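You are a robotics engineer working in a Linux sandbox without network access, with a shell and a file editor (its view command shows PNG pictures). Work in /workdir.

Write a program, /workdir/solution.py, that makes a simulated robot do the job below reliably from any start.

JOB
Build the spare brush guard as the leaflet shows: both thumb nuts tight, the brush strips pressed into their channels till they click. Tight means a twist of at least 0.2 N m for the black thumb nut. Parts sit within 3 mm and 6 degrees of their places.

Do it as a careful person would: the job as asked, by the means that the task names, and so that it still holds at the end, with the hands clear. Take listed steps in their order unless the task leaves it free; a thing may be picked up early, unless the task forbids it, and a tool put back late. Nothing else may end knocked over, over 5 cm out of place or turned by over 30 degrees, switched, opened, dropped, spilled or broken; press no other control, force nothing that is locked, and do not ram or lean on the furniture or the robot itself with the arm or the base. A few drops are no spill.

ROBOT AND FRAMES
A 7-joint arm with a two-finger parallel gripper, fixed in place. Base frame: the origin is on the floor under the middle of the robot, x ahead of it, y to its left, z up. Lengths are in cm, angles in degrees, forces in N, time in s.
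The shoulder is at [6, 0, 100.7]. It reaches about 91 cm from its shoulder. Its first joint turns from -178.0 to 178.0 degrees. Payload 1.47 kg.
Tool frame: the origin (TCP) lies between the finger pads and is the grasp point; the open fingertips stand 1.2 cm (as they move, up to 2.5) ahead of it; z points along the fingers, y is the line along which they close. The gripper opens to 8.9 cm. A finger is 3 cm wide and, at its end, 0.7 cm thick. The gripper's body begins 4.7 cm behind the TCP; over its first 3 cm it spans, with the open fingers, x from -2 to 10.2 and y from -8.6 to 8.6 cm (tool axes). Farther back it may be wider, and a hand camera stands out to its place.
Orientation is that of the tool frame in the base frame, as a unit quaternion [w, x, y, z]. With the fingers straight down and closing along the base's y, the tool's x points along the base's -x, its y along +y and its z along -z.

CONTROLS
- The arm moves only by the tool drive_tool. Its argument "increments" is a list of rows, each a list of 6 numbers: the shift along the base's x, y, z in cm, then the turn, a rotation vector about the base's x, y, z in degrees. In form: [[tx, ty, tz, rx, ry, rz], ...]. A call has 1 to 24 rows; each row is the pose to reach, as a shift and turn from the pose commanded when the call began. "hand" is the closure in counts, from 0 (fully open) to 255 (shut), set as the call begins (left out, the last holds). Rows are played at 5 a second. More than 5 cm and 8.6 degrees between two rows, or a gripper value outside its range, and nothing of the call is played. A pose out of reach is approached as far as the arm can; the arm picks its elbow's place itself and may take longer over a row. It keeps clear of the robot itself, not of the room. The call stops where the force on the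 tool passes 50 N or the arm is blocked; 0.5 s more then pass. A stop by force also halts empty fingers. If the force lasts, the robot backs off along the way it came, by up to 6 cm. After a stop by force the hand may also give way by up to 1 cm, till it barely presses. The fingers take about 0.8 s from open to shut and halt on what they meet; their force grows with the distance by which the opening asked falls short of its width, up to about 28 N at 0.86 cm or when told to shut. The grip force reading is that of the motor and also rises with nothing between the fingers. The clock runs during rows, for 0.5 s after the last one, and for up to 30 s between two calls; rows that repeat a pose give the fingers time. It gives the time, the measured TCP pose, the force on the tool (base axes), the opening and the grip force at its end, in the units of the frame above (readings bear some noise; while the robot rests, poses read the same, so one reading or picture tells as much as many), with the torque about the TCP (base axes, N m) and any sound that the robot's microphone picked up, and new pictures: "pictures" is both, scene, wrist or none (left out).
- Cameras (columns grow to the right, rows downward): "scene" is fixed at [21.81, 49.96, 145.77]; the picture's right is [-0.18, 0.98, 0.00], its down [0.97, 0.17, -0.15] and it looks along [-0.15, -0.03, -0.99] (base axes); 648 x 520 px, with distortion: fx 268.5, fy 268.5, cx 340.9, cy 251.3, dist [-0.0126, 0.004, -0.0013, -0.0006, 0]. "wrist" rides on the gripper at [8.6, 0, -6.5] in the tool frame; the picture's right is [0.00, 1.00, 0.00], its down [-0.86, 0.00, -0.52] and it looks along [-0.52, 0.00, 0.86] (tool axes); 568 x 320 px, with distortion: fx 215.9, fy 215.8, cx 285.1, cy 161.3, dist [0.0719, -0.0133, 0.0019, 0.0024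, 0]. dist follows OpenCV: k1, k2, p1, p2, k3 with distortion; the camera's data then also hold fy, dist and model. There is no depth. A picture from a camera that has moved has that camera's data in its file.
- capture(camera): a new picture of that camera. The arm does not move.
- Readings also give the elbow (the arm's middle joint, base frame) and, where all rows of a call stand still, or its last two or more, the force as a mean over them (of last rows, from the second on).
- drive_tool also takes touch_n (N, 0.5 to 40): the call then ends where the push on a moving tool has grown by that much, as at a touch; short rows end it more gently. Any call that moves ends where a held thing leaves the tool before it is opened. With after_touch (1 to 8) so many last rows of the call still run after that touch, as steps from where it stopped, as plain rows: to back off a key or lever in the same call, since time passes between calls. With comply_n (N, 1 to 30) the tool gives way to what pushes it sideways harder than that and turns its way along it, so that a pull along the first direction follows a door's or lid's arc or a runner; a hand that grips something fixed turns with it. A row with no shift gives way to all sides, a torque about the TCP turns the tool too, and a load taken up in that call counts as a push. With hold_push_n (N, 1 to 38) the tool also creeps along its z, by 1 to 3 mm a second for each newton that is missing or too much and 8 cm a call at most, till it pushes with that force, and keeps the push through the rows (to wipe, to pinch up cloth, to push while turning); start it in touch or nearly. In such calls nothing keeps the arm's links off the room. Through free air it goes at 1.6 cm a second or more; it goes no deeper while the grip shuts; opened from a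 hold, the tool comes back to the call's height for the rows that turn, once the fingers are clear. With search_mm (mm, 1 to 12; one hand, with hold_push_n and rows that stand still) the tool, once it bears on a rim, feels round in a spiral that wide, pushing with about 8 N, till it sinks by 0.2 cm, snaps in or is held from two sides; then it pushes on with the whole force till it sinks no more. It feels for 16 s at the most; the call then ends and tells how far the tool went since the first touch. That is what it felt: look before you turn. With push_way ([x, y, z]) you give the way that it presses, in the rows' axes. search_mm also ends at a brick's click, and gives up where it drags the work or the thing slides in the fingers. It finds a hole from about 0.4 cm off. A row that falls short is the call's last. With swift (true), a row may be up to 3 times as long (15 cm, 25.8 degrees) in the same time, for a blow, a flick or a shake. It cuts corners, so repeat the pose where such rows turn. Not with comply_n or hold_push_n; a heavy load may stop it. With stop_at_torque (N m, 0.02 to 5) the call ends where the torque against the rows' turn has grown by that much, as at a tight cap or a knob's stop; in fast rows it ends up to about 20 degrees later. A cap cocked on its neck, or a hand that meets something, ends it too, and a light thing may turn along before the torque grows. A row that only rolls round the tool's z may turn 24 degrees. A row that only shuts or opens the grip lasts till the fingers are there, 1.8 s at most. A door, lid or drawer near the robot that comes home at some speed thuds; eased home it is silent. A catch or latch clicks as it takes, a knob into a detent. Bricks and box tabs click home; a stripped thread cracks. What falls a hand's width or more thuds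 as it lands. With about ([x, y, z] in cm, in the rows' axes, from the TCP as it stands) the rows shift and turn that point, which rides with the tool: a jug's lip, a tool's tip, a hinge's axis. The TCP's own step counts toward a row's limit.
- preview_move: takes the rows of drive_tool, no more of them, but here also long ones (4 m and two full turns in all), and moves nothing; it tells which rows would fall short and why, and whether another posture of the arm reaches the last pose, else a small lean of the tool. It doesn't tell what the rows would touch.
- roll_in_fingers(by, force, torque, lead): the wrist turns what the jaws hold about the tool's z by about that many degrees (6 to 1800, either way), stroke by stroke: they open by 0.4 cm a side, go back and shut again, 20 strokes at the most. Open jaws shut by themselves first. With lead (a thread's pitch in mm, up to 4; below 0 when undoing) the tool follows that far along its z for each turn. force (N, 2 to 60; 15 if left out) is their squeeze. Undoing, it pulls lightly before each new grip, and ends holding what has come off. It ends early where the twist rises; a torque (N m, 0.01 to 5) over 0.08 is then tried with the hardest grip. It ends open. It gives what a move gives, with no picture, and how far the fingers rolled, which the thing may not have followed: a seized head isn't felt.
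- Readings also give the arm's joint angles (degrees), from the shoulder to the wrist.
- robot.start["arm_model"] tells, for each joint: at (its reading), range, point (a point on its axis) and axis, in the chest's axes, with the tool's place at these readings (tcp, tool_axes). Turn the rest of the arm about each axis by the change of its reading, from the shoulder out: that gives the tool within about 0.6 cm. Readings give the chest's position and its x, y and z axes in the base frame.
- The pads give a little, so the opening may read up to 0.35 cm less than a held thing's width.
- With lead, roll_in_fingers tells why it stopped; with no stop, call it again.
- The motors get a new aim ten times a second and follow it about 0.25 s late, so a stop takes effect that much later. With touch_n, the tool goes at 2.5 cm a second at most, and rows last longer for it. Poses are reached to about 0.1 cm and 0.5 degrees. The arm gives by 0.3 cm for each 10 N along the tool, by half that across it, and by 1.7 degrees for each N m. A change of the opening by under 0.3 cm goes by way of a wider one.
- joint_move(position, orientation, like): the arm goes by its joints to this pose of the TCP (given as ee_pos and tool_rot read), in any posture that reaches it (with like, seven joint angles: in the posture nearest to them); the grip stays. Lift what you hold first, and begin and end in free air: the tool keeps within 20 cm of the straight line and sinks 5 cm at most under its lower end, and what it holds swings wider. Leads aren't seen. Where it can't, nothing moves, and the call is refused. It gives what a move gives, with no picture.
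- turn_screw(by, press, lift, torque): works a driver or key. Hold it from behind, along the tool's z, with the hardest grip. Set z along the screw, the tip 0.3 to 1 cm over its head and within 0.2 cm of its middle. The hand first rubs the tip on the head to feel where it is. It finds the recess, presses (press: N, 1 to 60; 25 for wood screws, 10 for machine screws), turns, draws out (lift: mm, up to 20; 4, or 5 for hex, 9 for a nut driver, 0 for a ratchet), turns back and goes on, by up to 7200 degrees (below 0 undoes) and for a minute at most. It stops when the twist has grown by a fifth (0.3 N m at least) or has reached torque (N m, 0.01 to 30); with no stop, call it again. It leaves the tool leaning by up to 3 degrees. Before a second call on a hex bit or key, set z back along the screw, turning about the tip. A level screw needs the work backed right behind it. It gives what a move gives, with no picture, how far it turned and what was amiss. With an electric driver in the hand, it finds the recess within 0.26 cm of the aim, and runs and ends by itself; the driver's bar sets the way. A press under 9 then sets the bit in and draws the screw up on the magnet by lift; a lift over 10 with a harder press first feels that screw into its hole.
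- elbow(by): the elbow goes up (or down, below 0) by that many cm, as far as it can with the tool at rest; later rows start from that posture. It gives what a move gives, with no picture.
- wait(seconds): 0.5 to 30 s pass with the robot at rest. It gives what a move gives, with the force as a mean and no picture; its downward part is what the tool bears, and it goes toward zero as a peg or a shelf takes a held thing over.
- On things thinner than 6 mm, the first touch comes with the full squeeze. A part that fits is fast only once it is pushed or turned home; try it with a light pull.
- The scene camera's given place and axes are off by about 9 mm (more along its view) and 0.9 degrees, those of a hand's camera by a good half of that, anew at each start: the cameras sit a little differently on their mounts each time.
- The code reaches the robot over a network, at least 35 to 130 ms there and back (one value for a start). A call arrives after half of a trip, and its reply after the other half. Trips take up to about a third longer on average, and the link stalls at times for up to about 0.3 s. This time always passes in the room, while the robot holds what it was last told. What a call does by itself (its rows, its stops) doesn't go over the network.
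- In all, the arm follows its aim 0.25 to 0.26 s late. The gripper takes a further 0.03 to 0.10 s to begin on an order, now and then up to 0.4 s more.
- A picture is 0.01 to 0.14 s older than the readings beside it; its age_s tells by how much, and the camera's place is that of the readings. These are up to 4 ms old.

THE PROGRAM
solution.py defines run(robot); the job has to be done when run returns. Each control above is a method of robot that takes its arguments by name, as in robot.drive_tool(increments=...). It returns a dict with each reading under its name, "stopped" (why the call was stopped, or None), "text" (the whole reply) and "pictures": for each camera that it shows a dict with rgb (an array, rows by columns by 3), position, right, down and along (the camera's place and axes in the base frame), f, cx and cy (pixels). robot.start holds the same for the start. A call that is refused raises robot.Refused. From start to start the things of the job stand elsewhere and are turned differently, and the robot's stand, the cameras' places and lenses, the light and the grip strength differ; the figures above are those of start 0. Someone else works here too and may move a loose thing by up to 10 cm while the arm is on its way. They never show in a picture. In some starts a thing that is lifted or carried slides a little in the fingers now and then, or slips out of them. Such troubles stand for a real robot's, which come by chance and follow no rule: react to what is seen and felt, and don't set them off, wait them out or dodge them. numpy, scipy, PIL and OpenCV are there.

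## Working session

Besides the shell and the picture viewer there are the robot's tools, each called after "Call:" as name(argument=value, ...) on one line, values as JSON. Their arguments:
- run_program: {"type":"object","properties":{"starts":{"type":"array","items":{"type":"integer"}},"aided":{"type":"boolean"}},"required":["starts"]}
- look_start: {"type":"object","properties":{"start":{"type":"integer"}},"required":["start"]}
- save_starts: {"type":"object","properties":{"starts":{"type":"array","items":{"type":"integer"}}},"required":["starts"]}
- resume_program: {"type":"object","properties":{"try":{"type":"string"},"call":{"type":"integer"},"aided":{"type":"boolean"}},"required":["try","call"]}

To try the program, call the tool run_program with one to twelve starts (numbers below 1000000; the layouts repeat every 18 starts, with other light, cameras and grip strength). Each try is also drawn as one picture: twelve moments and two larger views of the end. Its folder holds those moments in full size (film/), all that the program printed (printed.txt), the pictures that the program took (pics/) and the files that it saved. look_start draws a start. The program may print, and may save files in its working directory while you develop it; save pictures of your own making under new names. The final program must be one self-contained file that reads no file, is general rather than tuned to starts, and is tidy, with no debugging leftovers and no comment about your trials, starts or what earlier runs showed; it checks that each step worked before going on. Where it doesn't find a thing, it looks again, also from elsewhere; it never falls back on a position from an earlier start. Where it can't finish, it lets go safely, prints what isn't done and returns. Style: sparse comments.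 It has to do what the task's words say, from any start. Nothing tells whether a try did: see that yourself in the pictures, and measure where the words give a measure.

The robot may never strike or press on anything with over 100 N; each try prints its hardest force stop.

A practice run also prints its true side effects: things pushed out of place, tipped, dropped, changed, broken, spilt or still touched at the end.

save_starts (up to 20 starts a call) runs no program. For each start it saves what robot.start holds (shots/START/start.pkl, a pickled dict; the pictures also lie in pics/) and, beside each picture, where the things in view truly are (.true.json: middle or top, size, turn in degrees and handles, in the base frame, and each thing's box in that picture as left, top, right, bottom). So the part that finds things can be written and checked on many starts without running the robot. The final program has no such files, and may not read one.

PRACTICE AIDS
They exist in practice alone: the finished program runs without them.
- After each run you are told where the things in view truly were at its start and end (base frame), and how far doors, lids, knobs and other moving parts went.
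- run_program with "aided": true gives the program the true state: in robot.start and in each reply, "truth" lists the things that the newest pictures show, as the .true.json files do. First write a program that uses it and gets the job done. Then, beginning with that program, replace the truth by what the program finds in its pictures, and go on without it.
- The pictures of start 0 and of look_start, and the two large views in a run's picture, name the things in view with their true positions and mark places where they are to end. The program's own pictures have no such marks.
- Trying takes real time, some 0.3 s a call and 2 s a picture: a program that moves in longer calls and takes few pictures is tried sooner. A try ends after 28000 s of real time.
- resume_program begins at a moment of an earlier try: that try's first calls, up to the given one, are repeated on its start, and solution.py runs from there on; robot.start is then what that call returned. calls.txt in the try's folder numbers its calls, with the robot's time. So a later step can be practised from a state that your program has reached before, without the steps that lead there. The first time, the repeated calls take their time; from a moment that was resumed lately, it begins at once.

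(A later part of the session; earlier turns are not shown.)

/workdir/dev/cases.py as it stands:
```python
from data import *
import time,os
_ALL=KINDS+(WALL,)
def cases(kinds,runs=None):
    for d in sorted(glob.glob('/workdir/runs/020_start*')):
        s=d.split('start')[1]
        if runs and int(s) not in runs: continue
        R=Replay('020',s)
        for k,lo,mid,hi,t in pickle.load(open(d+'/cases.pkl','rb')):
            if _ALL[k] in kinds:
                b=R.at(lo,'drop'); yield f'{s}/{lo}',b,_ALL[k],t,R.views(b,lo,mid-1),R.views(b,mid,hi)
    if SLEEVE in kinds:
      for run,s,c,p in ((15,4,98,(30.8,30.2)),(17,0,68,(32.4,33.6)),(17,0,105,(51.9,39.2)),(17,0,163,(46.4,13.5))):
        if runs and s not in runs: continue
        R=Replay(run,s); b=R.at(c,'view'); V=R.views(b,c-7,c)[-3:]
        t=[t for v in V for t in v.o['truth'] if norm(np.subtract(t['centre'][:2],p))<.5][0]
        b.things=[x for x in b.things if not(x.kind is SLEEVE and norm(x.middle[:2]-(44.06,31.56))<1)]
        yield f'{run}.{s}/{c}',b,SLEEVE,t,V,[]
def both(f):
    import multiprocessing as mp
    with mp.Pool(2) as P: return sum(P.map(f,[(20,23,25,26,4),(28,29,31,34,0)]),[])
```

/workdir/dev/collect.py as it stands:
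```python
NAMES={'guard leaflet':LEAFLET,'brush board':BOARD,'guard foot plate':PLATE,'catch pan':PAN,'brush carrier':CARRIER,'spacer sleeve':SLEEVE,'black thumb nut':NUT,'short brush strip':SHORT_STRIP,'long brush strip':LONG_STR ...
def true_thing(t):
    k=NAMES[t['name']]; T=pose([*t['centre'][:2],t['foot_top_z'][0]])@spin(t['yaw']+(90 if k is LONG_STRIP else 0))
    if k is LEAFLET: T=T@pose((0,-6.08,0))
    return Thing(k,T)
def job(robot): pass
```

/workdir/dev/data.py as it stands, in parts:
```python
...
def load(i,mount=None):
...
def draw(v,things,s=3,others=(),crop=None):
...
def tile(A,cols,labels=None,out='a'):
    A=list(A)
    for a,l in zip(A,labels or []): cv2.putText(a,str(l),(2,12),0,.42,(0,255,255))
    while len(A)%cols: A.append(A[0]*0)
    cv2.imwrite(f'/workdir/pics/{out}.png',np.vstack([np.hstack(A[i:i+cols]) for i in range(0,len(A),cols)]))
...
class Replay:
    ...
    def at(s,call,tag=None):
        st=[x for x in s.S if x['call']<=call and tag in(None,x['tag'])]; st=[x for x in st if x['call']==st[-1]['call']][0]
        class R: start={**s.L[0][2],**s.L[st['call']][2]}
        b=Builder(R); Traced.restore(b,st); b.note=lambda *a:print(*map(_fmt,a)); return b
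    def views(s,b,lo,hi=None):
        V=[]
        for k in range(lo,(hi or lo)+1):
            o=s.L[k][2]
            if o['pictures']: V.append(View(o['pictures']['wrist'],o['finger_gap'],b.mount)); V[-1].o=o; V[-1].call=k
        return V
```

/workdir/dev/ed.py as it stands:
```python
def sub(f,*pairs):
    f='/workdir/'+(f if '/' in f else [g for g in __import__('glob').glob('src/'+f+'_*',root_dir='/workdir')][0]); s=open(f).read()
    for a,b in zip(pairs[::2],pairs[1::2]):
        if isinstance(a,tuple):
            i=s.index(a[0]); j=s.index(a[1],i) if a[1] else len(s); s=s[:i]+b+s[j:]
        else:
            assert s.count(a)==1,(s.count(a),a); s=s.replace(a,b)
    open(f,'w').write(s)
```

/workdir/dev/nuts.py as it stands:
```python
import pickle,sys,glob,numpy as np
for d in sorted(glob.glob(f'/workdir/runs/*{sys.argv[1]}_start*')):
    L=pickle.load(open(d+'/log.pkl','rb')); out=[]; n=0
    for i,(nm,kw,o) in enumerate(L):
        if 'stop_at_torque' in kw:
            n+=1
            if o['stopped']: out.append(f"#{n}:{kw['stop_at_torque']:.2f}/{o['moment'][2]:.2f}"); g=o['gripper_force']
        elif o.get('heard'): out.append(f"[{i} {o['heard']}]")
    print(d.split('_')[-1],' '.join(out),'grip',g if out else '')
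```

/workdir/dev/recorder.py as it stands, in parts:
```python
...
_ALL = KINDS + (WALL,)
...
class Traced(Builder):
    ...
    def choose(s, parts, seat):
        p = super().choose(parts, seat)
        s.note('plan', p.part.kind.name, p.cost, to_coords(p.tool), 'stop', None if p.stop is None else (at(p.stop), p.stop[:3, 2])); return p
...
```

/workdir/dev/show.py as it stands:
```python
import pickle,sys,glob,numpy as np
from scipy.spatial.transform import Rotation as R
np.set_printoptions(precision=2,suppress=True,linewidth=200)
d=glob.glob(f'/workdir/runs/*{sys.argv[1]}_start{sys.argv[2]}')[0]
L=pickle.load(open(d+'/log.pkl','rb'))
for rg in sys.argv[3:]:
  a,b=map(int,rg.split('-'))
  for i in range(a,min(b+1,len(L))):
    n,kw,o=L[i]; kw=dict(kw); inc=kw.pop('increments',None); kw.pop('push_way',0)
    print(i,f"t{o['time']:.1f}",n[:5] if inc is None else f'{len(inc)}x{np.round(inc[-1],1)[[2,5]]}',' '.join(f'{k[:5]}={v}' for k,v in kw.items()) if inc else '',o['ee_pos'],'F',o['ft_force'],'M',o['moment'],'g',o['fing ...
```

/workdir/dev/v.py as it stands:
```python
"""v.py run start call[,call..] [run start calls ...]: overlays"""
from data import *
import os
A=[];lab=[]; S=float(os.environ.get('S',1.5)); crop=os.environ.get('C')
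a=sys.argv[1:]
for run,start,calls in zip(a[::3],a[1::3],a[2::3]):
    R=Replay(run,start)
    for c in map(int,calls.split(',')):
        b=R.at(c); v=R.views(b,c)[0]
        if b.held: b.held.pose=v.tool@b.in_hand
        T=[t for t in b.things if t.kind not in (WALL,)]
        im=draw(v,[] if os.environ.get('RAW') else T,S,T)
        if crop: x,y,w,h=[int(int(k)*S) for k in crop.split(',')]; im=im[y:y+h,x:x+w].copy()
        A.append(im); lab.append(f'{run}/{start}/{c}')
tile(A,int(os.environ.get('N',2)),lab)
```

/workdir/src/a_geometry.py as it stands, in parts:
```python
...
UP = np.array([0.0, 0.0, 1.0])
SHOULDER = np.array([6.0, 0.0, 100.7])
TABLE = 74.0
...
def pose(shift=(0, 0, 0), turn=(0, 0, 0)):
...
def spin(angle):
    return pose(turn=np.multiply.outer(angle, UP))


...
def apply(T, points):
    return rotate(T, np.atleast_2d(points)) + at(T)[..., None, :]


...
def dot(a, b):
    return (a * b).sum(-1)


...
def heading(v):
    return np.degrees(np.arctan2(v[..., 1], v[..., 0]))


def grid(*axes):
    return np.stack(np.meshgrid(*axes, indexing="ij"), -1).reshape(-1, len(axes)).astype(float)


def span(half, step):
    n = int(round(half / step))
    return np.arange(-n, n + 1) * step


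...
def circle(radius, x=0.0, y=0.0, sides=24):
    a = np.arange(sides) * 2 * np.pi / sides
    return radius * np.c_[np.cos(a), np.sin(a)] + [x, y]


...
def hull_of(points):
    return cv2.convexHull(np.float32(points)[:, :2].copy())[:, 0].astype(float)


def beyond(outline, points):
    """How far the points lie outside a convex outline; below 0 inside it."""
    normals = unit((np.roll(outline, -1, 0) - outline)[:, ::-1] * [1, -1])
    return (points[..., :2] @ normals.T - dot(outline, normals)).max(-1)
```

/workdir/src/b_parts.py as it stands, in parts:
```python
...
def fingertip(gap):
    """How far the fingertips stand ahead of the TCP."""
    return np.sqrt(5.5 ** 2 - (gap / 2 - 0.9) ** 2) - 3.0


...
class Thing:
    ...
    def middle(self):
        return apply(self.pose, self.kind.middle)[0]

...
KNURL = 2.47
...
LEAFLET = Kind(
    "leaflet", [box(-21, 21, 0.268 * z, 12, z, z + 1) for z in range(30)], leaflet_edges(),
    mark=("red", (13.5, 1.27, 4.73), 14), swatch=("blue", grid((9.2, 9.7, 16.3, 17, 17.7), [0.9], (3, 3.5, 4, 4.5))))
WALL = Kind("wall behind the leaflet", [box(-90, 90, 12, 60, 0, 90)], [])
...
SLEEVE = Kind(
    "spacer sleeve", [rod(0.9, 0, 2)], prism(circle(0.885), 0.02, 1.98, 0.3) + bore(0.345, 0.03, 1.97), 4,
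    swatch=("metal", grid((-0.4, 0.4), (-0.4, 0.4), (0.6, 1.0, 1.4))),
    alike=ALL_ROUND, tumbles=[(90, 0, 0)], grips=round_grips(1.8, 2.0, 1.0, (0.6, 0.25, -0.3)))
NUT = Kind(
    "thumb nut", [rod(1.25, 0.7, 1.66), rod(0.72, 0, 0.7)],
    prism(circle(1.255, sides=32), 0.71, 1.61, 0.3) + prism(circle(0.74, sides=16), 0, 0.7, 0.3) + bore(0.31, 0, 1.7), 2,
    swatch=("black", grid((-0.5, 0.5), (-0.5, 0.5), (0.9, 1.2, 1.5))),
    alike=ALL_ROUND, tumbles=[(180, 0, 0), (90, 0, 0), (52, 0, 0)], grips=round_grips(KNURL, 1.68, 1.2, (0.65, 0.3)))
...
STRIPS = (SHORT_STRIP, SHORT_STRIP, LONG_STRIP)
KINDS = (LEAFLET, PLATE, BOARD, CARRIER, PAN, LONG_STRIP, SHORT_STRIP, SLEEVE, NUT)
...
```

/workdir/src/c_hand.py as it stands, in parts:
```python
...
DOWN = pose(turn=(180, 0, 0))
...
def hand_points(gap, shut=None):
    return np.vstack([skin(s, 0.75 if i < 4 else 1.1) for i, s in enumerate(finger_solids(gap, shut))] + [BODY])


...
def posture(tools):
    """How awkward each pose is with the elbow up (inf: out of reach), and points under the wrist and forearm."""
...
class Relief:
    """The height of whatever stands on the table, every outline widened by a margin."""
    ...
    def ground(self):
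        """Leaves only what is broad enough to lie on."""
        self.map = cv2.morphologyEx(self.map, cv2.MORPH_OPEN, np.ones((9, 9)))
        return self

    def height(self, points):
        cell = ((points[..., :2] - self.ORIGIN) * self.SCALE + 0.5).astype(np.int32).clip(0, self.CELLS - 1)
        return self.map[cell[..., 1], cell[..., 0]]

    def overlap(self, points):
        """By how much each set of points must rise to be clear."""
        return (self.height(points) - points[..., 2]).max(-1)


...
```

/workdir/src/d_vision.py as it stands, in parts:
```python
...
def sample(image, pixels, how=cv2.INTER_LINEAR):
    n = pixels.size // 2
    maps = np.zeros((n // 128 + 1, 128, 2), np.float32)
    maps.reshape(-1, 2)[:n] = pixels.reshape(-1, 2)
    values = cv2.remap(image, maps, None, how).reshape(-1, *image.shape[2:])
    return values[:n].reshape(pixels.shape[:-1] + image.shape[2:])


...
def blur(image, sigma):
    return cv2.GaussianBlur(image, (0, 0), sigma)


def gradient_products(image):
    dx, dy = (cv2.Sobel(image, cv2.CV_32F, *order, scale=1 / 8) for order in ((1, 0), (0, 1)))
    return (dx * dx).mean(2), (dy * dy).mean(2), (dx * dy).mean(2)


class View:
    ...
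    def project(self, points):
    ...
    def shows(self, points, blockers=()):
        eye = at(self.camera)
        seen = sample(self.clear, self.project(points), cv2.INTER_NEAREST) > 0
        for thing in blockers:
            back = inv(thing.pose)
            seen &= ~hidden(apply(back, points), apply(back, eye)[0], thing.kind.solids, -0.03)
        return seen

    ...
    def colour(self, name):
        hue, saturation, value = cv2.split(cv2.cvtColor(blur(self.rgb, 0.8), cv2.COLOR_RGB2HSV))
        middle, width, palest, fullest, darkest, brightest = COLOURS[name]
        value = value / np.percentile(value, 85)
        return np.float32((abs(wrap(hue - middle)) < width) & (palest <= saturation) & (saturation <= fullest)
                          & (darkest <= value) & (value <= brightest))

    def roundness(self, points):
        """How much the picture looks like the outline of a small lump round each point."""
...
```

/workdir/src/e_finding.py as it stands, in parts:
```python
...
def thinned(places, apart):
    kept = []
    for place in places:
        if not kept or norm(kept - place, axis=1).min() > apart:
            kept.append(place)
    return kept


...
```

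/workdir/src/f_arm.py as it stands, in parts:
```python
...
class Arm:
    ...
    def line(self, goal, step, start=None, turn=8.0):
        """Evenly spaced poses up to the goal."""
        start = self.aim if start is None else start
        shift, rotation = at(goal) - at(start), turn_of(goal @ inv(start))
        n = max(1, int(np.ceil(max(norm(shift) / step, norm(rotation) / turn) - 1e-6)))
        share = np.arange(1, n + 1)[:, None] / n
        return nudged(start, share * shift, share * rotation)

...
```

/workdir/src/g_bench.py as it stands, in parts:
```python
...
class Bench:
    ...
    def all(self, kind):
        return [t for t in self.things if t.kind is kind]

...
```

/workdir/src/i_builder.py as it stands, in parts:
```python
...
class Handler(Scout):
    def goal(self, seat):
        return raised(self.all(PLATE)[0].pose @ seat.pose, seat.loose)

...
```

```bash
cd /workdir && echo 44; grep -n "there \(foot\|brush\)" runs/022_start44/notes.txt | awk '{ if ($0 ~ /False/) print }'; awk '$1>=296 && $1<=345' runs/022_start44/notes.txt | cut -c1-170; python dev/show.py 22 44 300-326
```

```text
44
102:331 t623  there brush carrier False [0. 0.] 0.09 222
297 t538  there brush carrier True [-0.01  0.03] 0.91 201
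297 t538 inspect long brush strip 0.63 [-0.04  0.    0.05] 2.15
297 t538 fill 9
297 t538 plan short brush strip 0.06 [ 65.72  14.83  78.19   0.     0.   -44.98] stop None
299 t543  there short brush strip True [0. 0.] 0.75 44
302 t549 fill 9
303 t554  in hand [0. 0. 0.] [0. 0. 0.] (array([0.75]), array([4.]))
303 t554  there brush carrier True [-0.04 -0.01] 0.91 79
307 t561 fill 9
311 t568  there brush carrier True [0.03 0.  ] 0.94 142
311 t568 inspect short brush strip 0.66 [-0.01  0.02  0.14] 1.11
311 t568 fill 10
311 t568 plan short brush strip 0.11 [ 57.94  22.6   78.19   0.     0.   -44.98] stop None
313 t572  there short brush strip True [0. 0.] 0.64 44
316 t578 fill 10
317 t582  in hand [0. 0. 0.] [0. 0. 0.] (array([0.36]), array([11.]))
317 t582  there brush carrier True [-0.23  0.12] 0.83 65
323 t609 TROUBLE the arm was stopped on its way: stopped in row 18: the force on the tool passed its limit at 56 N (the readings are from after the stop); the commanded p
331 t623  there brush carrier False [0. 0.] 0.09 222
331 t623 found short brush strip 0.66 [32.75 44.23 74.5 ] [-0.92  0.39  0.  ]
331 t623 fill 10
331 t623 plan short brush strip 30.03 [ 32.53  44.33  76.53 -23.49 -55.21 -23.05] stop (array([26.65, 51.75, 74.  ]), array([0., 0., 1.]))
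335 t634  there short brush strip False [0. 0.] 0.37 27
335 t634 TROUBLE the short brush strip is not where it was
342 t645  there brush carrier True [ 0.01 -0.03] 0.78 265
342 t645  there short brush strip False [0. 0.] 0.50 119
342 t645 found short brush strip 0.74 [40.97 36.67 81.01] [0. 0. 1.]
342 t645 fill 10
342 t645 plan short brush strip 8.80 [ 40.97  36.67  81.32   0.     0.   -20.67] stop None
344 t652  there short brush strip True [0.19 0.08] 0.80 44
300 t546.6 17x[-6.9 -0. ] touch=4 hand=198 [65.74, 14.74, 78.23] F [0.6, -0.2, 0.8] M [0.02, 0.0, -0.02] g 1.94   
301 t547.8 1x[ 0. -0.] hand=255 [65.74, 14.74, 78.22] F [0.3, 0.2, 0.0] M [0.03, 0.03, 0.01] g 1.01   
302 t548.8 2x[ 1.2 -0. ]  [65.7, 14.84, 79.28] F [0.6, 0.1, 0.1] M [0.01, 0.04, 0.0] g 1.01   
303 t554.0 22x[ 4.1 88.3] pictu=wrist [42.27, 37.76, 83.45] F [-0.2, -0.2, 0.1] M [0.02, -0.01, 0.01] g 1.01   
304 t555.4 4x[-0.9  0.1] touch=3 [42.22, 37.76, 82.58] F [-0.4, 0.6, 0.3] M [-0.02, 0.0, 0.0] g 1.01   
305 t558.2 10x[-1.4  0. ] touch=3.5 [42.25, 37.86, 81.44] F [1.3, 0.0, -0.4] M [0.0, -0.03, 0.01] g 1.01 in row 10: the force on the tool changed b snap 
306 t559.2 1x[ 0. -0.] hand=197 [42.24, 37.86, 81.43] F [-1.2, 0.3, -0.2] M [-0.01, 0.02, 0.01] g 1.98   
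307 t561.3 8x[ 7.8 -0. ]  [42.18, 37.8, 89.15] F [-0.8, -0.3, 0.2] M [-0.02, -0.03, 0.0] g 1.98   
308 t562.9 joint  [41.44, 37.81, 91.14] F [-0.3, -1.3, -0.5] M [0.04, 0.01, -0.02] g 1.98   
309 t564.3 1x[0. 0.] hand=0 pictu=wrist [41.45, 37.85, 91.16] F [-0.7, -0.3, 0.2] M [-0.01, -0.01, 0.03] g 8.81   
310 t566.9 joint  [42.23, 37.14, 91.13] F [-0.2, 0.4, 0.9] M [0.0, 0.0, 0.0] g 8.81   
311 t567.7 1x[0. 0.] hand=0 pictu=wrist [42.22, 37.15, 91.12] F [-0.9, -0.9, 0.6] M [0.02, 0.02, 0.02] g 8.81   
312 t570.8 joint  [57.92, 22.54, 86.19] F [0.0, -0.1, 0.1] M [0.01, -0.01, -0.02] g 8.81   
313 t572.2 4x[-1.1 -0. ] hand=155 pictu=wrist [57.94, 22.68, 85.14] F [-0.6, 0.0, -0.4] M [0.0, -0.01, 0.0] g 3.53   
314 t576.2 17x[-6.9  0. ] touch=4 hand=198 [57.96, 22.71, 78.21] F [-0.1, -0.6, 0.2] M [-0.02, 0.0, -0.02] g 1.98   
315 t577.2 1x[ 0. -0.] hand=255 [57.95, 22.71, 78.19] F [0.6, -0.3, 0.4] M [-0.04, 0.05, -0.02] g 0.98   
316 t578.1 2x[ 1.2 -0. ]  [58.0, 22.64, 79.36] F [0.3, 0.5, 0.5] M [-0.01, -0.01, 0.01] g 0.98   
317 t581.8 14x[ 4.  88.4] pictu=wrist [48.53, 30.93, 83.51] F [9.5, -10.1, -0.2] M [-0.55, -0.55, -0.1] g 1.1   
318 t583.0 4x[-0.9 -1.2] touch=3 [48.58, 30.86, 83.54] F [1.2, -1.6, -0.4] M [-0.1, -0.1, 0.02] g 1.11 in row 3: the force on the tool changed by  
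319 t586.2 16x[-2.4 -0. ] touch=3.5 [48.66, 30.8, 82.03] F [1.1, -2.7, -0.2] M [-0.05, -0.05, -0.06] g 1.11 in row 13: the force on the tool changed b  
320 t587.4 6x[-0.9  0. ] touch=3.5 [48.66, 30.8, 82.02] F [1.1, -1.6, 0.3] M [-0.07, -0.08, -0.05] g 1.11 in row 3: the force on the tool changed by  
321 t601.8 3x[0. 0.] hold_=25 searc=4 [49.12, 29.94, 80.34] F [-0.2, -0.5, 0.7] M [0.01, 0.0, -0.01] g 1.08 in row 3: it sank and bears again, or is h  [0.44, -0.89, -1.65]
322 t603.9 8x[3.1 0. ] touch=15 [49.09, 29.94, 83.46] F [-0.8, -1.3, -0.1] M [-0.01, -0.02, 0.01] g 1.08   
323 t609.3 24x[-2.8 -0. ] pictu=wrist [40.39, 48.12, 84.4] F [7.1, -4.9, 6.2] M [-0.39, -0.4, 0.33] g 1.88 in row 18: the force on the tool passed it pop 
324 t610.9 1x[0. 0.] hand=172 [40.53, 48.07, 84.4] F [-0.1, 0.5, 0.1] M [0.0, 0.01, 0.01] g 2.89   
325 t613.2 9x[8. 0.]  [39.89, 48.2, 92.08] F [-0.2, 0.0, -0.3] M [-0.06, 0.02, -0.02] g 2.89   
326 t615.2 joint  [37.49, 48.82, 94.71] F [0.0, 1.0, 0.7] M [-0.01, 0.03, -0.02] g 2.89   
```

```bash
cd /workdir/dev && cat inhand.py; cat > t15.py <<'E'
from data import *
# true pose of held strips in the tool frame at each picture
for d in sorted(glob.glob('/workdir/runs/02[12]_start*')+glob.glob('/workdir/runs/017_start*')):
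    run,s=d.split('/')[-1].split('_start'); R=Replay(run,s); out=[]
    for st in R.S:
        if st['tag']=='view' and st['held'] is not None:
            k=_ALL[st['things'][st['held']][0]] if 0 else (KINDS+(WALL,))[st['things'][st['held']][0]]
            o=R.L[st['call']][2]; w,x,y,z=o['tool_rot']; tool=pose(o['ee_pos'],Rotation.from_quat([x,y,z,w]).as_rotvec(degrees=True))
            m=apply(tool@st['in_hand'],k.middle)[0]
            T=[t for t in o['truth'] if t['name'].endswith(k.name) and norm(t['centre']-m)<7]
            if not T: continue
            t=min(T,key=lambda t:norm(t['centre']-m)); e=(t['centre']-m)@tool[:3,:3]
            if norm(e)>.3: out.append(f"{st['call']} {k.name[:7]} {e} tilt{t['tilt']:.0f} g{o['finger_gap']}")
    if out: print(run,s,' | '.join(out))
E
python t15.py; RAW=1 S=1.2 N=2 python v.py 22 42 309,315 22 44 303,317
```

```text
from data import *
for run,start in zip(sys.argv[1::2],sys.argv[2::2]):
    R=Replay(run,start)
    for st in R.S:
        if st['tag']=='view' and st['held'] is not None:
            b=R.at(st['call']); o=R.L[st['call']][2]; k=b.held.kind; b.held.pose=b.arm.tool@b.in_hand
            T=[t for t in o['truth'] if NAMES.get(t['name']) is k]
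            if not T: print(start,st['call'],k.name,'none'); continue
            t=min(T,key=lambda t:norm(t['centre']-b.held.middle))
            d=(t['centre']-b.held.middle)@b.arm.tool[:3,:3]
            if norm(d)>.25 or t['tilt']%177>3: print(start,st['call'],k.name,'off in tool',d,'tilt',t['tilt'],'z',t['foot_top_z'],'gap',o['finger_gap'],o['gripper_force'])
017 1 119 thumb n [-0.04 -0.01 -0.37] tilt0 g2.42 | 250 long br [ 1.9  -0.    1.05] tilt4 g1.03 | 261 long br [ 2.1  -0.04  0.98] tilt6 g1.03 | 270 long br [ 2.03 -0.15  0.86] tilt7 g1.03 | 280 long br [ 2.13 -0.16  0.83] tilt8 g1.03
017 4 26 catch p [-0.05  0.02  0.33] tilt0 g5.6 | 117 spacer  [ 0.23 -0.05  0.58] tilt14 g1.74 | 624 long br [0.09 0.02 1.03] tilt1 g1.03 | 632 long br [ 0.06 -0.06  1.21] tilt0 g0.99 | 640 long br [ 0.08 -0.01  1.65] tilt1 g0.99 | 751 short b [-0.71  0.03 -0.08] tilt0 g0.99
017 9 372 long br [-0.1  -0.03  0.75] tilt1 g0.98 | 381 long br [-0.07  0.    0.76] tilt1 g1.0 | 389 long br [-0.07  0.02  0.71] tilt0 g1.04 | 399 long br [-0.08 -0.04  0.75] tilt0 g1.04
022 42 132 thumb n [ 0.01  0.05 -0.38] tilt0 g2.42 | 309 long br [ 3.96  0.17 -0.23] tilt124 g1.17 | 315 long br [ 6.4   0.24 -1.68] tilt154 g1.11
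022 44 317 short b [-0.33  0.11  2.9 ] tilt7 g1.1 | 348 short b [3.67 3.53 4.25] tilt84 g0.98 | 370 short b [2.5  3.39 4.52] tilt85 g1.02
022 45 26 catch p [-0.09 -0.05  0.33] tilt0 g5.61
022 51 91 spacer  [-0.21 -0.14  3.44] tilt91 g0.0
```

View /workdir/pics/a.png

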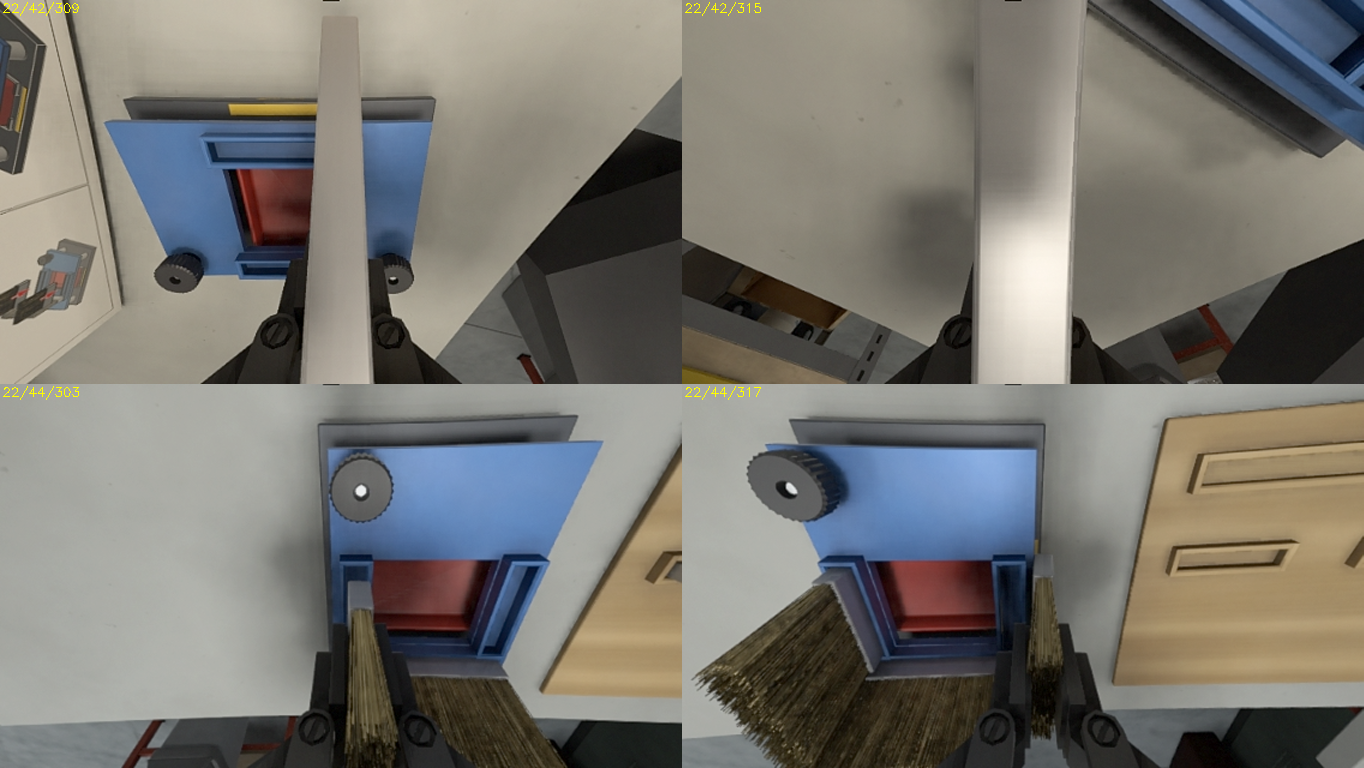

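```bash
cd /workdir/dev && awk '$1>=192 && $1<=205' ../runs/022_start36/notes.txt | cut -c1-150; grep "False\|plan spa" ../runs/022_start47/notes.txt | cut -c1-150; grep -h "False" ../runs/022_start{40,46}/notes.txt;  S=2.2 C=140,110,290,210 N=2 python v.py 22 36 196 22 47 40 22 40 105 22 46 38
```

```text
194 t381  there brush carrier True [0.02 0.01] 0.94 204
194 t381 inspect thumb nut 0.75 [-0.01  0.01 -0.06] 0.77
194 t381 fill 7
194 t381 plan thumb nut 1.56 [43.24 27.63 77.59 -0.    0.   47.18] stop None
196 t386  there thumb nut False [0. 0.] 0.00 0
196 t386 TROUBLE the thumb nut is not where it was
203 t398  there brush carrier True [ 0.04 -0.  ] 0.90 231
203 t398  there board True [-0.    0.01] 0.96 245
203 t398  there long brush strip True [0. 0.] 0.62 171
203 t398  there short brush strip True [0. 0.] 0.77 132
203 t398  there short brush strip True [0. 0.] 0.84 88
203 t398  there thumb nut True [-0.01  0.01] 1.00 150
203 t398 fill 7
203 t398 plan thumb nut 1.42 [43.23 27.64 77.59 -0.    0.   47.18] stop None
205 t401  there thumb nut False [0. 0.] 0.00 0
205 t401 TROUBLE the thumb nut is not where it was
37 t73 plan spacer sleeve 2.70 [66.41 19.03 77.45 -0.    0.   28.84] stop None
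40 t77  there spacer sleeve False [0. 0.] 0.75 60
47 t88 plan spacer sleeve 2.70 [66.42 19.05 77.45 -0.    0.   28.84] stop None
49 t93  there spacer sleeve False [0. 0.] 0.68 60
56 t104 plan spacer sleeve 2.70 [66.41 19.04 77.45 -0.    0.   28.84] stop None
58 t108  there spacer sleeve False [0. 0.] 0.75 60
65 t120 plan spacer sleeve 2.70 [66.42 19.05 77.45 -0.    0.   28.84] stop None
67 t124  there spacer sleeve False [0. 0.] 0.68 60
74 t136 plan spacer sleeve 2.70 [66.41 19.05 77.45 -0.    0.   28.84] stop None
76 t140  there spacer sleeve False [0. 0.] 0.75 60
83 t151 plan spacer sleeve 2.70 [66.41 19.05 77.45 -0.    0.   28.84] stop None
99 t183 plan spacer sleeve 3.40 [49.27 22.85 76.9  -0.    0.   44.85] stop None
115 t214 plan spacer sleeve 3.68 [50.84 32.28 77.25 -0.    0.   30.04] stop None
131 t242 plan spacer sleeve 3.83 [ 53.17  52.16  76.9   -0.    -0.   105.11] stop None
105 t208  there spacer sleeve False [0. 0.] 0.27 30
110 t217  there spacer sleeve False [0. 0.] 0.23 99
38 t78  there spacer sleeve False [0. 0.] 0.02 60
44 t88  there spacer sleeve False [0. 0.] 0.03 150
```

View /workdir/pics/a.png

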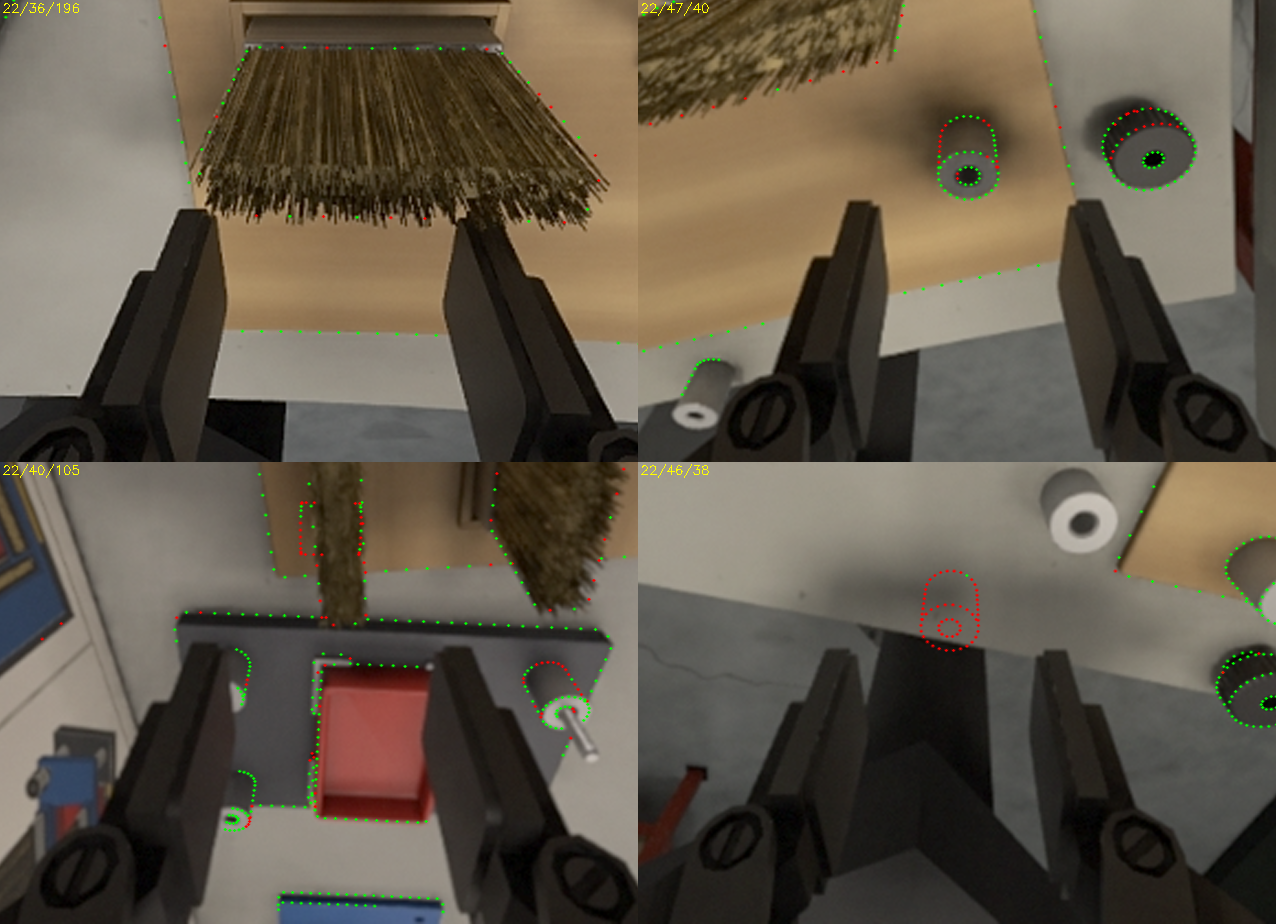

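```bash
cd /workdir/dev && cat > held.py <<'E'
from data import *
_ALL=KINDS+(WALL,)
def held_cases(pats=('02[12]','017')):
  for d in sorted(sum((glob.glob(f'/workdir/runs/{p}_start*') for p in pats),[])):
    run,s=d.split('/')[-1].split('_start'); R=Replay(run,s)
    for st in R.S:
        if st['tag']=='view' and st['held'] is not None and _ALL[st['things'][st['held']][0]] in STRIPS:
            b=R.at(st['call'],'view'); v=R.views(b,st['call'])[0]; k=b.held.kind; b.width=1.0
            b.held.pose=v.tool@b.in_hand
            T=[t for t in v.o['truth'] if t['name'].endswith(k.name) and norm(t['centre']-b.held.middle)<7]
            if not T: continue
            t=min(T,key=lambda t:norm(t['centre']-b.held.middle))
            yield f"{run[1:]}/{s}/{st['call']}",b,v,t,(t['centre']-b.held.middle)@v.tool[:3,:3]
if __name__=='__main__':
    A=[];lab=[]
    C=list(held_cases()); C.sort(key=lambda c:-norm(c[4]))
    for n,b,v,t,e in C[3:17:1]+C[17::4][:10]:
        im=draw(v,[],3); k=b.held.kind; h=k.hull[:,0].max(); sgn=np.sign(b.in_hand[0,0])
        for p in v.project(apply(b.held.pose,grid([sgn*h],(-.5,.5),(0,2,4)))): cv2.circle(im,tuple(np.int32(((p+.5)*3-.5)*16)),20,(0,255,0),-1,cv2.LINE_AA,4)
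        c=(v.project(apply(b.held.pose,(sgn*h,0,2))[0])+.5)*3
        A.append(cv2.warpAffine(im,np.array([[1,0,60-int(c[0])],[0,1,190-int(c[1])]],float),(120,330))); lab.append(f'{e[0]:.1f} {e[2]:.1f} {t["tilt"]:.0f}')
    tile(A,12,lab); print(len(C))
E
python held.py
```

```text
60
```

View /workdir/pics/a.png

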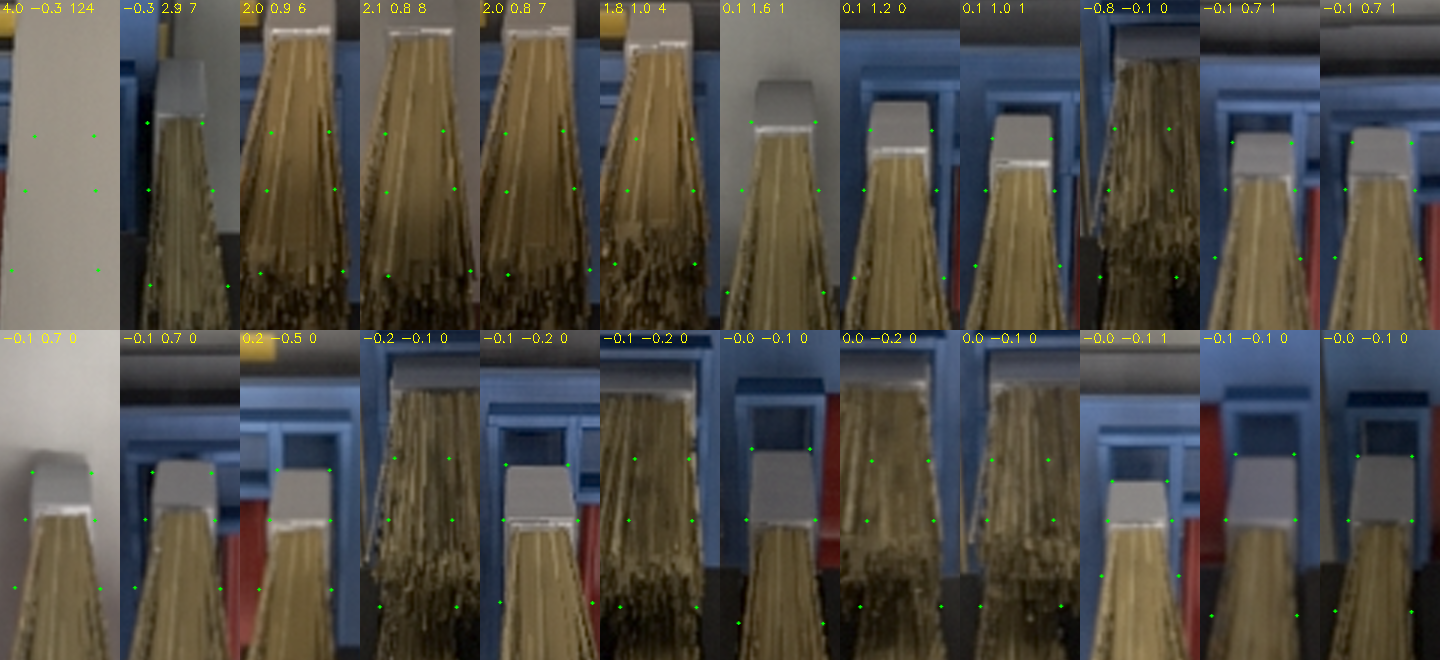

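```bash
cd /workdir/dev && python show.py 22 51 88-92 428-432; cat > t16.py <<'E'
from data import *
for run,s in ((21,41),(22,45),(22,50),(22,51),(22,40),(22,42)):
    R=Replay(run,s)
    for st in R.S:
        if st['tag']!='fill' or st['held'] is not None: continue
        b=R.at(st['call'],'fill'); nuts=[t for t in b.all(NUT) if t.seat and t.seat not in b.done]
        if not nuts: continue
        nut=nuts[0]; centre = at(b.goal(nut.seat)) + UP * (1.05 - nut.seat.loose + fingertip(KNURL))
        tools = pose(centre) @ spin(heading(centre - SHOULDER) + span(160, 5)) @ DOWN
        strain, limbs = posture(tools); P=hand_points(KNURL+.9,KNURL); line=np.array(['.']*len(tools))
        for t in b.things:
            if t is nut: continue
            bad=(Relief([t],.1).overlap(apply(tools,P))>=0)|(Relief([t],.6).overlap(apply(tools,P[P[:,2]<0]))>=0); line[bad&(line=='.')]=t.kind.name[0] if t.kind is not LEAFLET else 'F'
            line[(Relief([t],.6).overlap(limbs)>=0)&(line=='.')]='A'
        line[~np.isfinite(strain)]='x'
        print(s,''.join(line),apply(inv(b.all(LEAFLET)[0].pose),centre)[0])
E
python t16.py
```

```text
88 t190.0 12x[-4.  -1.1] touch=4 hand=175 [42.21, 21.58, 76.76] F [-0.1, 0.7, 0.1] M [0.01, 0.03, -0.02] g 2.77   
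89 t191.3 1x[0. 0.] hand=255 [42.2, 21.57, 76.75] F [-0.2, -0.2, -0.1] M [-0.02, -0.02, -0.02] g 1.72   
90 t192.3 2x[1.2 0. ]  [42.14, 21.61, 77.96] F [-0.4, 0.1, -0.2] M [-0.04, -0.01, 0.02] g 1.72   
91 t198.5 20x[ 2.6 41.8] pictu=wrist [46.31, 43.25, 80.59] F [0.3, -0.1, -0.5] M [0.01, 0.01, 0.01] g 0.0   
92 t199.7 1x[ 0. -0.] hand=175 [46.32, 43.25, 80.57] F [-0.1, -0.3, 0.1] M [0.0, -0.01, -0.02] g 2.79   
428 t641.2 12x[-4. -0.] touch=4 hand=155 [74.44, 33.01, 77.21] F [-0.4, -0.3, -0.1] M [0.01, 0.0, -0.02] g 3.47   
429 t642.4 1x[0. 0.] hand=255 [74.45, 33.0, 77.34] F [-0.6, -0.3, 2.4] M [0.02, 0.01, 0.02] g 2.45   
430 t643.4 2x[1.2 0. ]  [74.39, 32.98, 78.5] F [0.4, -0.1, -0.1] M [-0.02, -0.02, 0.0] g 2.45   
431 t646.4 19x[5.4 6.5] pictu=wrist [60.22, 35.71, 85.61] F [-0.8, 1.4, -0.1] M [-0.12, -0.04, -0.06] g 0.0 in row 12: the held thing left the tool; t  
432 t647.6 1x[ 0. -0.] hand=155 [60.34, 35.64, 85.61] F [-0.2, 0.4, 0.0] M [0.0, -0.02, 0.02] g 3.48   
41 ..FFFFFFFFFFFFFFFFFFFFFFFFFFFFFFFFFFF.FFFFFFFFFFFFFFFF........... [-18.87  -4.17   7.33]
41 ................................................................. [-6.03 -8.69  7.33]
45 ..........F.....F..FFFFFFFFFFFFFFFFFFFFFFF....F.....F............ [ 3.74 -5.27  7.37]
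45 ..........................FFFFFFFFFFFFFFF........................ [17.15 -7.65  7.37]
50 .......FFFFFFFFFF.FFFFFFFFFFFFFFFFFFFFFFFF.FFFFFFFFFF............ [-4.9  -5.03  7.33]
50 ........................FFFFFFFFFFFFFFFFF........................ [ 8.59 -7.22  7.33]
51 ........FFFF.FFFF.FFFFFFFFFFFFFFFFFFFFFFFF..FFFF.FFFF............ [-8.94 -5.16  7.33]
40 ............FF...F...FFFFFFFFFFFFFFFFFFFFFFF....FF...F........... [ 5.45 -5.28  7.29]
40 ................................................................. [  4.29 -18.96   7.29]
42 ................................................................. [ -5.25 -20.26   7.3 ]
42 .......................FFFFFFFFFFFFFF............................ [-9.04 -7.55  7.3 ]
```

```bash
cd /workdir/dev && for s in 45 50; do grep "there brush carrier\|there foot" ../runs/022_start$s/notes.txt | tr -d '[]' | awk '{ if (($7>0.08||$7<-0.08||$8>0.08||$8<-0.08)) print }'; done; python nuts.py 022; python - <<'E'
import pickle
L=pickle.load(open('/workdir/runs/022_start45/log.pkl','rb')); print(L[0][2]['arm_model']['range'])
import numpy as np
for i,(n,kw,o) in enumerate(L):
    if 'stop_at_torque' in kw and i%24<4: print(i,L[i-1][2]['ft_force'],L[i-1][2]['ee_pos'],o['ft_force'],o['ee_pos'],o['moment'],o['joint angles'][6])
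E
```

```text
77 t164  there foot plate True -0.06 -0.12 0.82 260
416 t648  there brush carrier True -0.02 -0.21 0.91 91
471 t729  there brush carrier True  0.   -0.11 0.88 98
26 t57  there foot plate True 0.15 0.08 0.82 87
38 t90  there foot plate True -0.15 -0.08 0.93 297
130 t278  there brush carrier True -0.08 -0.23 0.87 312
start36 #8:0.26/-0.17 #9:0.26/-0.05 grip 28.0
start39 #20:0.26/-0.19 #21:0.26/-0.18 #29:0.26/-0.20 #30:0.26/-0.01 [316 snap] [332 snap] [348 snap] grip 27.9
start40 #53:0.26/-0.18 #54:0.26/-0.10 #62:0.26/-0.17 #63:0.26/-0.23 [459 snap] [476 snap] [492 snap] grip 27.8
start42 #8:0.26/-0.19 #9:0.26/-0.13 #29:0.26/-0.09 #30:0.26/-0.10 grip 27.9
start44 #8:0.26/-0.13 #9:0.26/-0.21 #28:0.26/-0.10 #29:0.26/-0.09 [291 snap] [305 snap] [323 pop] [347 pop] grip 27.8
start45 #62:0.26/-0.01 #63:0.26/-0.10 #84:0.26/-0.15 #85:0.26/-0.15 [524 snap] [540 snap] [560 snap] grip 27.4
start46 #8:0.26/-0.24 #9:0.26/-0.12 #28:0.26/-0.14 #29:0.26/-0.08 [308 snap] [323 snap] [338 snap] grip 27.8
start47 #8:0.26/-0.26 #9:0.26/-0.23 #17:0.26/-0.23 #18:0.26/-0.27 [285 snap] [299 snap] [313 snap] grip 27.4
start48 #25:0.26/-0.06 #26:0.26/0.04 #34:0.26/-0.06 #35:0.26/0.00 [324 snap] [339 snap] [354 snap] grip 22.1
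start49 #8:0.26/-0.15 #9:0.26/-0.21 #17:0.26/-0.15 #18:0.26/-0.15 [248 snap] [262 snap] [279 snap] grip 28.2
start50 #63:0.26/-0.25 #64:0.26/-0.24 #88:0.26/-0.17 #89:0.26/-0.28 [546 snap] [561 snap] [580 snap] grip 27.8
start51 #63:0.26/-0.11 #64:0.26/-0.16 grip 27.9
[[-175.0, 175.0], [-116.0, 118.0], [-175.0, 175.0], [-3.0, 181.0], [-175.0, 175.0], [-95.0, 178.0], [-175.0, 175.0]]
147 [0.6, -0.9, 0.0] [44.96, 56.3, 81.41] [-0.3, -4.0, 0.9] [44.98, 56.22, 81.43] [-0.01, 0.0, 0.0] -96.2
171 [0.4, -1.0, -0.1] [44.99, 56.31, 81.39] [0.1, -4.7, 1.1] [44.97, 56.21, 81.39] [0.02, -0.01, 0.03] -95.9
195 [-0.4, -3.2, 0.5] [44.96, 56.3, 81.36] [0.7, -4.8, 0.2] [44.95, 56.23, 81.33] [-0.14, -0.11, -0.01] -95.3
219 [0.3, -2.2, -0.1] [44.96, 56.31, 81.37] [0.1, -5.6, 1.8] [44.97, 56.21, 81.35] [0.03, 0.01, 0.03] -95.1
243 [-0.6, -2.2, -0.4] [44.82, 56.27, 81.29] [-3.2, -6.0, -0.3] [44.84, 56.26, 81.28] [0.04, -0.02, 0.0] -95.3
267 [0.4, -1.1, 0.0] [44.92, 56.3, 81.35] [-1.4, -5.7, 1.1] [44.91, 56.26, 81.34] [-0.07, 0.06, 0.0] -94.9
291 [0.4, -0.4, 0.9] [45.0, 56.31, 81.42] [-1.5, -7.1, 1.4] [44.99, 56.21, 81.39] [0.02, -0.04, 0.03] -95.2
314 [-1.2, -4.0, 1.6] [44.94, 56.31, 81.41] [1.4, -5.6, 1.0] [44.94, 56.25, 81.4] [-0.09, 0.06, 0.01] -94.7
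338 [-0.6, -4.3, 2.4] [44.92, 56.31, 81.34] [-1.0, -3.8, 1.1] [44.93, 56.26, 81.33] [-0.03, -0.04, 0.01] -95.0
362 [-0.5, -4.6, 0.3] [45.01, 56.32, 81.34] [1.1, -2.4, -0.1] [45.01, 56.22, 81.34] [0.05, 0.0, 0.03] -95.1
386 [-0.1, -2.3, -0.1] [44.97, 56.3, 81.41] [-0.3, -2.0, 1.3] [44.98, 56.24, 81.38] [0.03, -0.01, -0.01] -95.6
435 [-0.5, -1.1, -0.5] [52.85, 44.87, 81.28] [2.1, -2.7, -0.7] [52.85, 44.84, 81.26] [-0.03, -0.07, 0.03] 131.4
459 [1.1, -2.0, 0.9] [52.83, 44.86, 81.36] [0.0, -1.8, 0.8] [52.83, 44.82, 81.33] [0.01, 0.03, 0.0] 131.8
482 [-0.1, -0.2, 0.4] [52.78, 44.79, 81.31] [2.6, 2.2, 0.2] [52.82, 44.8, 81.29] [0.04, -0.22, 0.01] 132.0
506 [-1.7, -3.1, -0.2] [52.86, 44.72, 81.36] [-0.5, -1.1, -0.3] [53.02, 44.69, 81.36] [-0.11, -0.02, -0.15] 50.2
```

```bash
cd /workdir/dev && python - <<'E'
from ed import sub
sub('e','''    hits = np.concatenate([sample(v.colour(colour), pixels) for v, pixels in zip(views, seen)])
    return hits.sum() / (len(hits) + 2)''','''    return sum(sample(v.colour(colour), pixels).sum() for v, pixels in zip(views, seen)) / (sum(map(len, seen)) + 2)''')
E
cat > t17.py <<'E'
from cases import *
def cues(v,P):
    px=v.project(P); scale=v.focal[0]/norm(P-at(v.camera),axis=1)
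    out=[v.roundness(P)]
    g=np.log(v.rgb+8)
    S=(4,6,9,13); k=np.abs(np.log(scale[:,None]/S)).argmin(1); C=[];B=[]
    for s in S:
        xx,yy,xy=gradient_products(blur(g,max(.7,s*.1))); n=(xx+yy+(0.1/s)**2+4*(v.grain/120)**2)
        xx,yy,xy=(blur(a/n,.75*s) for a in (xx,yy,xy))
        C.append(sample((xx+yy)-np.sqrt((xx-yy)**2+4*xy**2),px))
        B.append(sample(np.linalg.norm(blur(g,.45*s)-blur(g,1.0*s),axis=2),px))
    out+= [np.choose(k,C),np.minimum(np.choose(k,B),.25)*2]
    return np.array(out)
def work(runs):
    res=[]
    for name,b,k,t,V,C in cases([SLEEVE,NUT],runs):
        area=hull_of((b.area[:, None] + circle(13)).reshape(-1, 2)); things=b.things
        low, high = area.min(0), area.max(0)
        P = grid(np.arange(low[0], high[0], 0.3), np.arange(low[1], high[1], 0.3), [0])
        P[:, 2] = Relief(things, 0).ground().height(P) + 1
        P = P[(P[:, 2] < TABLE + 5.8) & (beyond(area, P) < 0)]
        tot=np.zeros((3,len(P))); w=np.zeros(len(P))
        for v in V:
            seen=v.shows(P,[t for t in things if t.kind in STRIPS]); tot[:,seen]+=cues(v,P[seen]); w+=seen
        sc=tot/(w+.7); r=[]
        for wt in ((1,0,0),(0,1,0),(0,0,1),(1,1,0),(1,0,1),(0,1,1),(1,1,1),(1,1,2)):
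            s=np.dot(wt,sc); pl=thinned(P[np.argsort(-s)[:2500],:2],1.4)
            pl=[p for p in pl if all(norm(x.middle[:2]-p)>1.6 for x in things if x.kind.round)]
            d=norm(np.array(pl)-t['centre'][:2],axis=1); r.append(int(np.argmax(d<.9)) if (d<.9).any() else 99)
        res.append((name,k.name[-4:],int(t['tilt']),t['centre'][2],int(w[norm(P[:,:2]-t['centre'][:2],axis=1).argmin()]),r))
    return res
res=both(work)
for r in res:
    if max(r[-1])>8: print(*r)
R=np.array([r[-1] for r in res]); print(len(R),(R<5).sum(0),(R<14).sum(0),(R<30).sum(0))
E
time python t17.py
```

```text
20/52  nut 0 76.0 3 [0, 6, 123, 0, 0, 8, 0, 0]
20/74 eeve 90 74.9 3 [0, 79, 11, 2, 0, 53, 6, 5]
20/96 eeve 88 76.1 3 [1, 99, 4, 4, 0, 8, 1, 0]
20/140 eeve 90 74.9 3 [0, 99, 0, 0, 0, 12, 0, 0]
23/53 eeve 90 74.9 3 [1, 15, 6, 3, 1, 25, 1, 1]
23/75 eeve 90 74.9 3 [1, 99, 2, 2, 1, 13, 1, 1]
23/101 eeve 0 75.6 3 [0, 0, 128, 0, 0, 4, 0, 0]
25/52  nut 0 76.0 3 [0, 8, 99, 0, 0, 13, 0, 0]
25/75 eeve 180 75.0 3 [0, 0, 99, 0, 0, 14, 0, 4]
25/97 eeve 90 74.9 3 [0, 99, 1, 3, 0, 20, 1, 1]
25/143 eeve 90 74.9 3 [1, 99, 5, 1, 1, 5, 1, 1]
26/30 eeve 0 75.0 3 [0, 0, 75, 0, 0, 1, 0, 0]
26/52  nut 0 76.0 3 [0, 5, 99, 0, 0, 12, 0, 0]
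26/74 eeve 90 74.9 3 [0, 99, 0, 0, 0, 17, 0, 0]
26/96 eeve 180 75.0 3 [0, 1, 88, 0, 0, 4, 0, 0]
26/119  nut 180 74.8 3 [0, 1, 99, 0, 0, 0, 0, 0]
26/141 eeve 90 76.1 3 [0, 99, 7, 0, 0, 12, 0, 0]
15.4/98 eeve 90 74.9 3 [0, 8, 8, 2, 0, 18, 1, 1]
28/29 eeve 0 75.0 3 [0, 0, 92, 0, 0, 8, 0, 0]
28/73 eeve 90 74.9 3 [0, 99, 0, 0, 0, 14, 0, 0]
28/96 eeve 90 76.1 3 [0, 99, 3, 1, 0, 10, 1, 0]
28/141 eeve 180 75.0 3 [0, 7, 14, 0, 0, 3, 0, 0]
29/56 eeve 0 75.6 3 [0, 0, 94, 0, 0, 0, 0, 0]
29/78  nut 0 76.0 3 [0, 2, 55, 0, 0, 2, 0, 0]
29/99 eeve 90 76.1 3 [0, 99, 0, 0, 0, 5, 0, 0]
31/30 eeve 90 75.5 3 [0, 99, 4, 3, 0, 27, 0, 0]
31/53  nut 0 76.0 3 [0, 5, 99, 0, 0, 9, 0, 0]
31/75 eeve 90 74.9 3 [0, 99, 12, 1, 0, 25, 1, 2]
31/97 eeve 0 75.0 3 [0, 0, 80, 0, 0, 2, 0, 0]
34/57 eeve 180 75.0 3 [0, 2, 99, 0, 14, 38, 1, 18]
34/107 eeve 90 74.9 3 [1, 1, 2, 2, 0, 80, 3, 2]
17.0/68 eeve 90 74.9 3 [0, 99, 10, 3, 0, 26, 1, 0]
17.0/105 eeve 90 74.9 3 [0, 99, 12, 7, 0, 21, 3, 3]
17.0/163 eeve 90 75.5 3 [0, 99, 5, 10, 0, 16, 0, 0]
46 [46 23 21 44 45 20 45 44] [46 29 31 46 45 32 46 45] [46 30 32 46 46 43 46 46]
real	0m29.133s
user	0m56.609s
sys	0m0.765s
```

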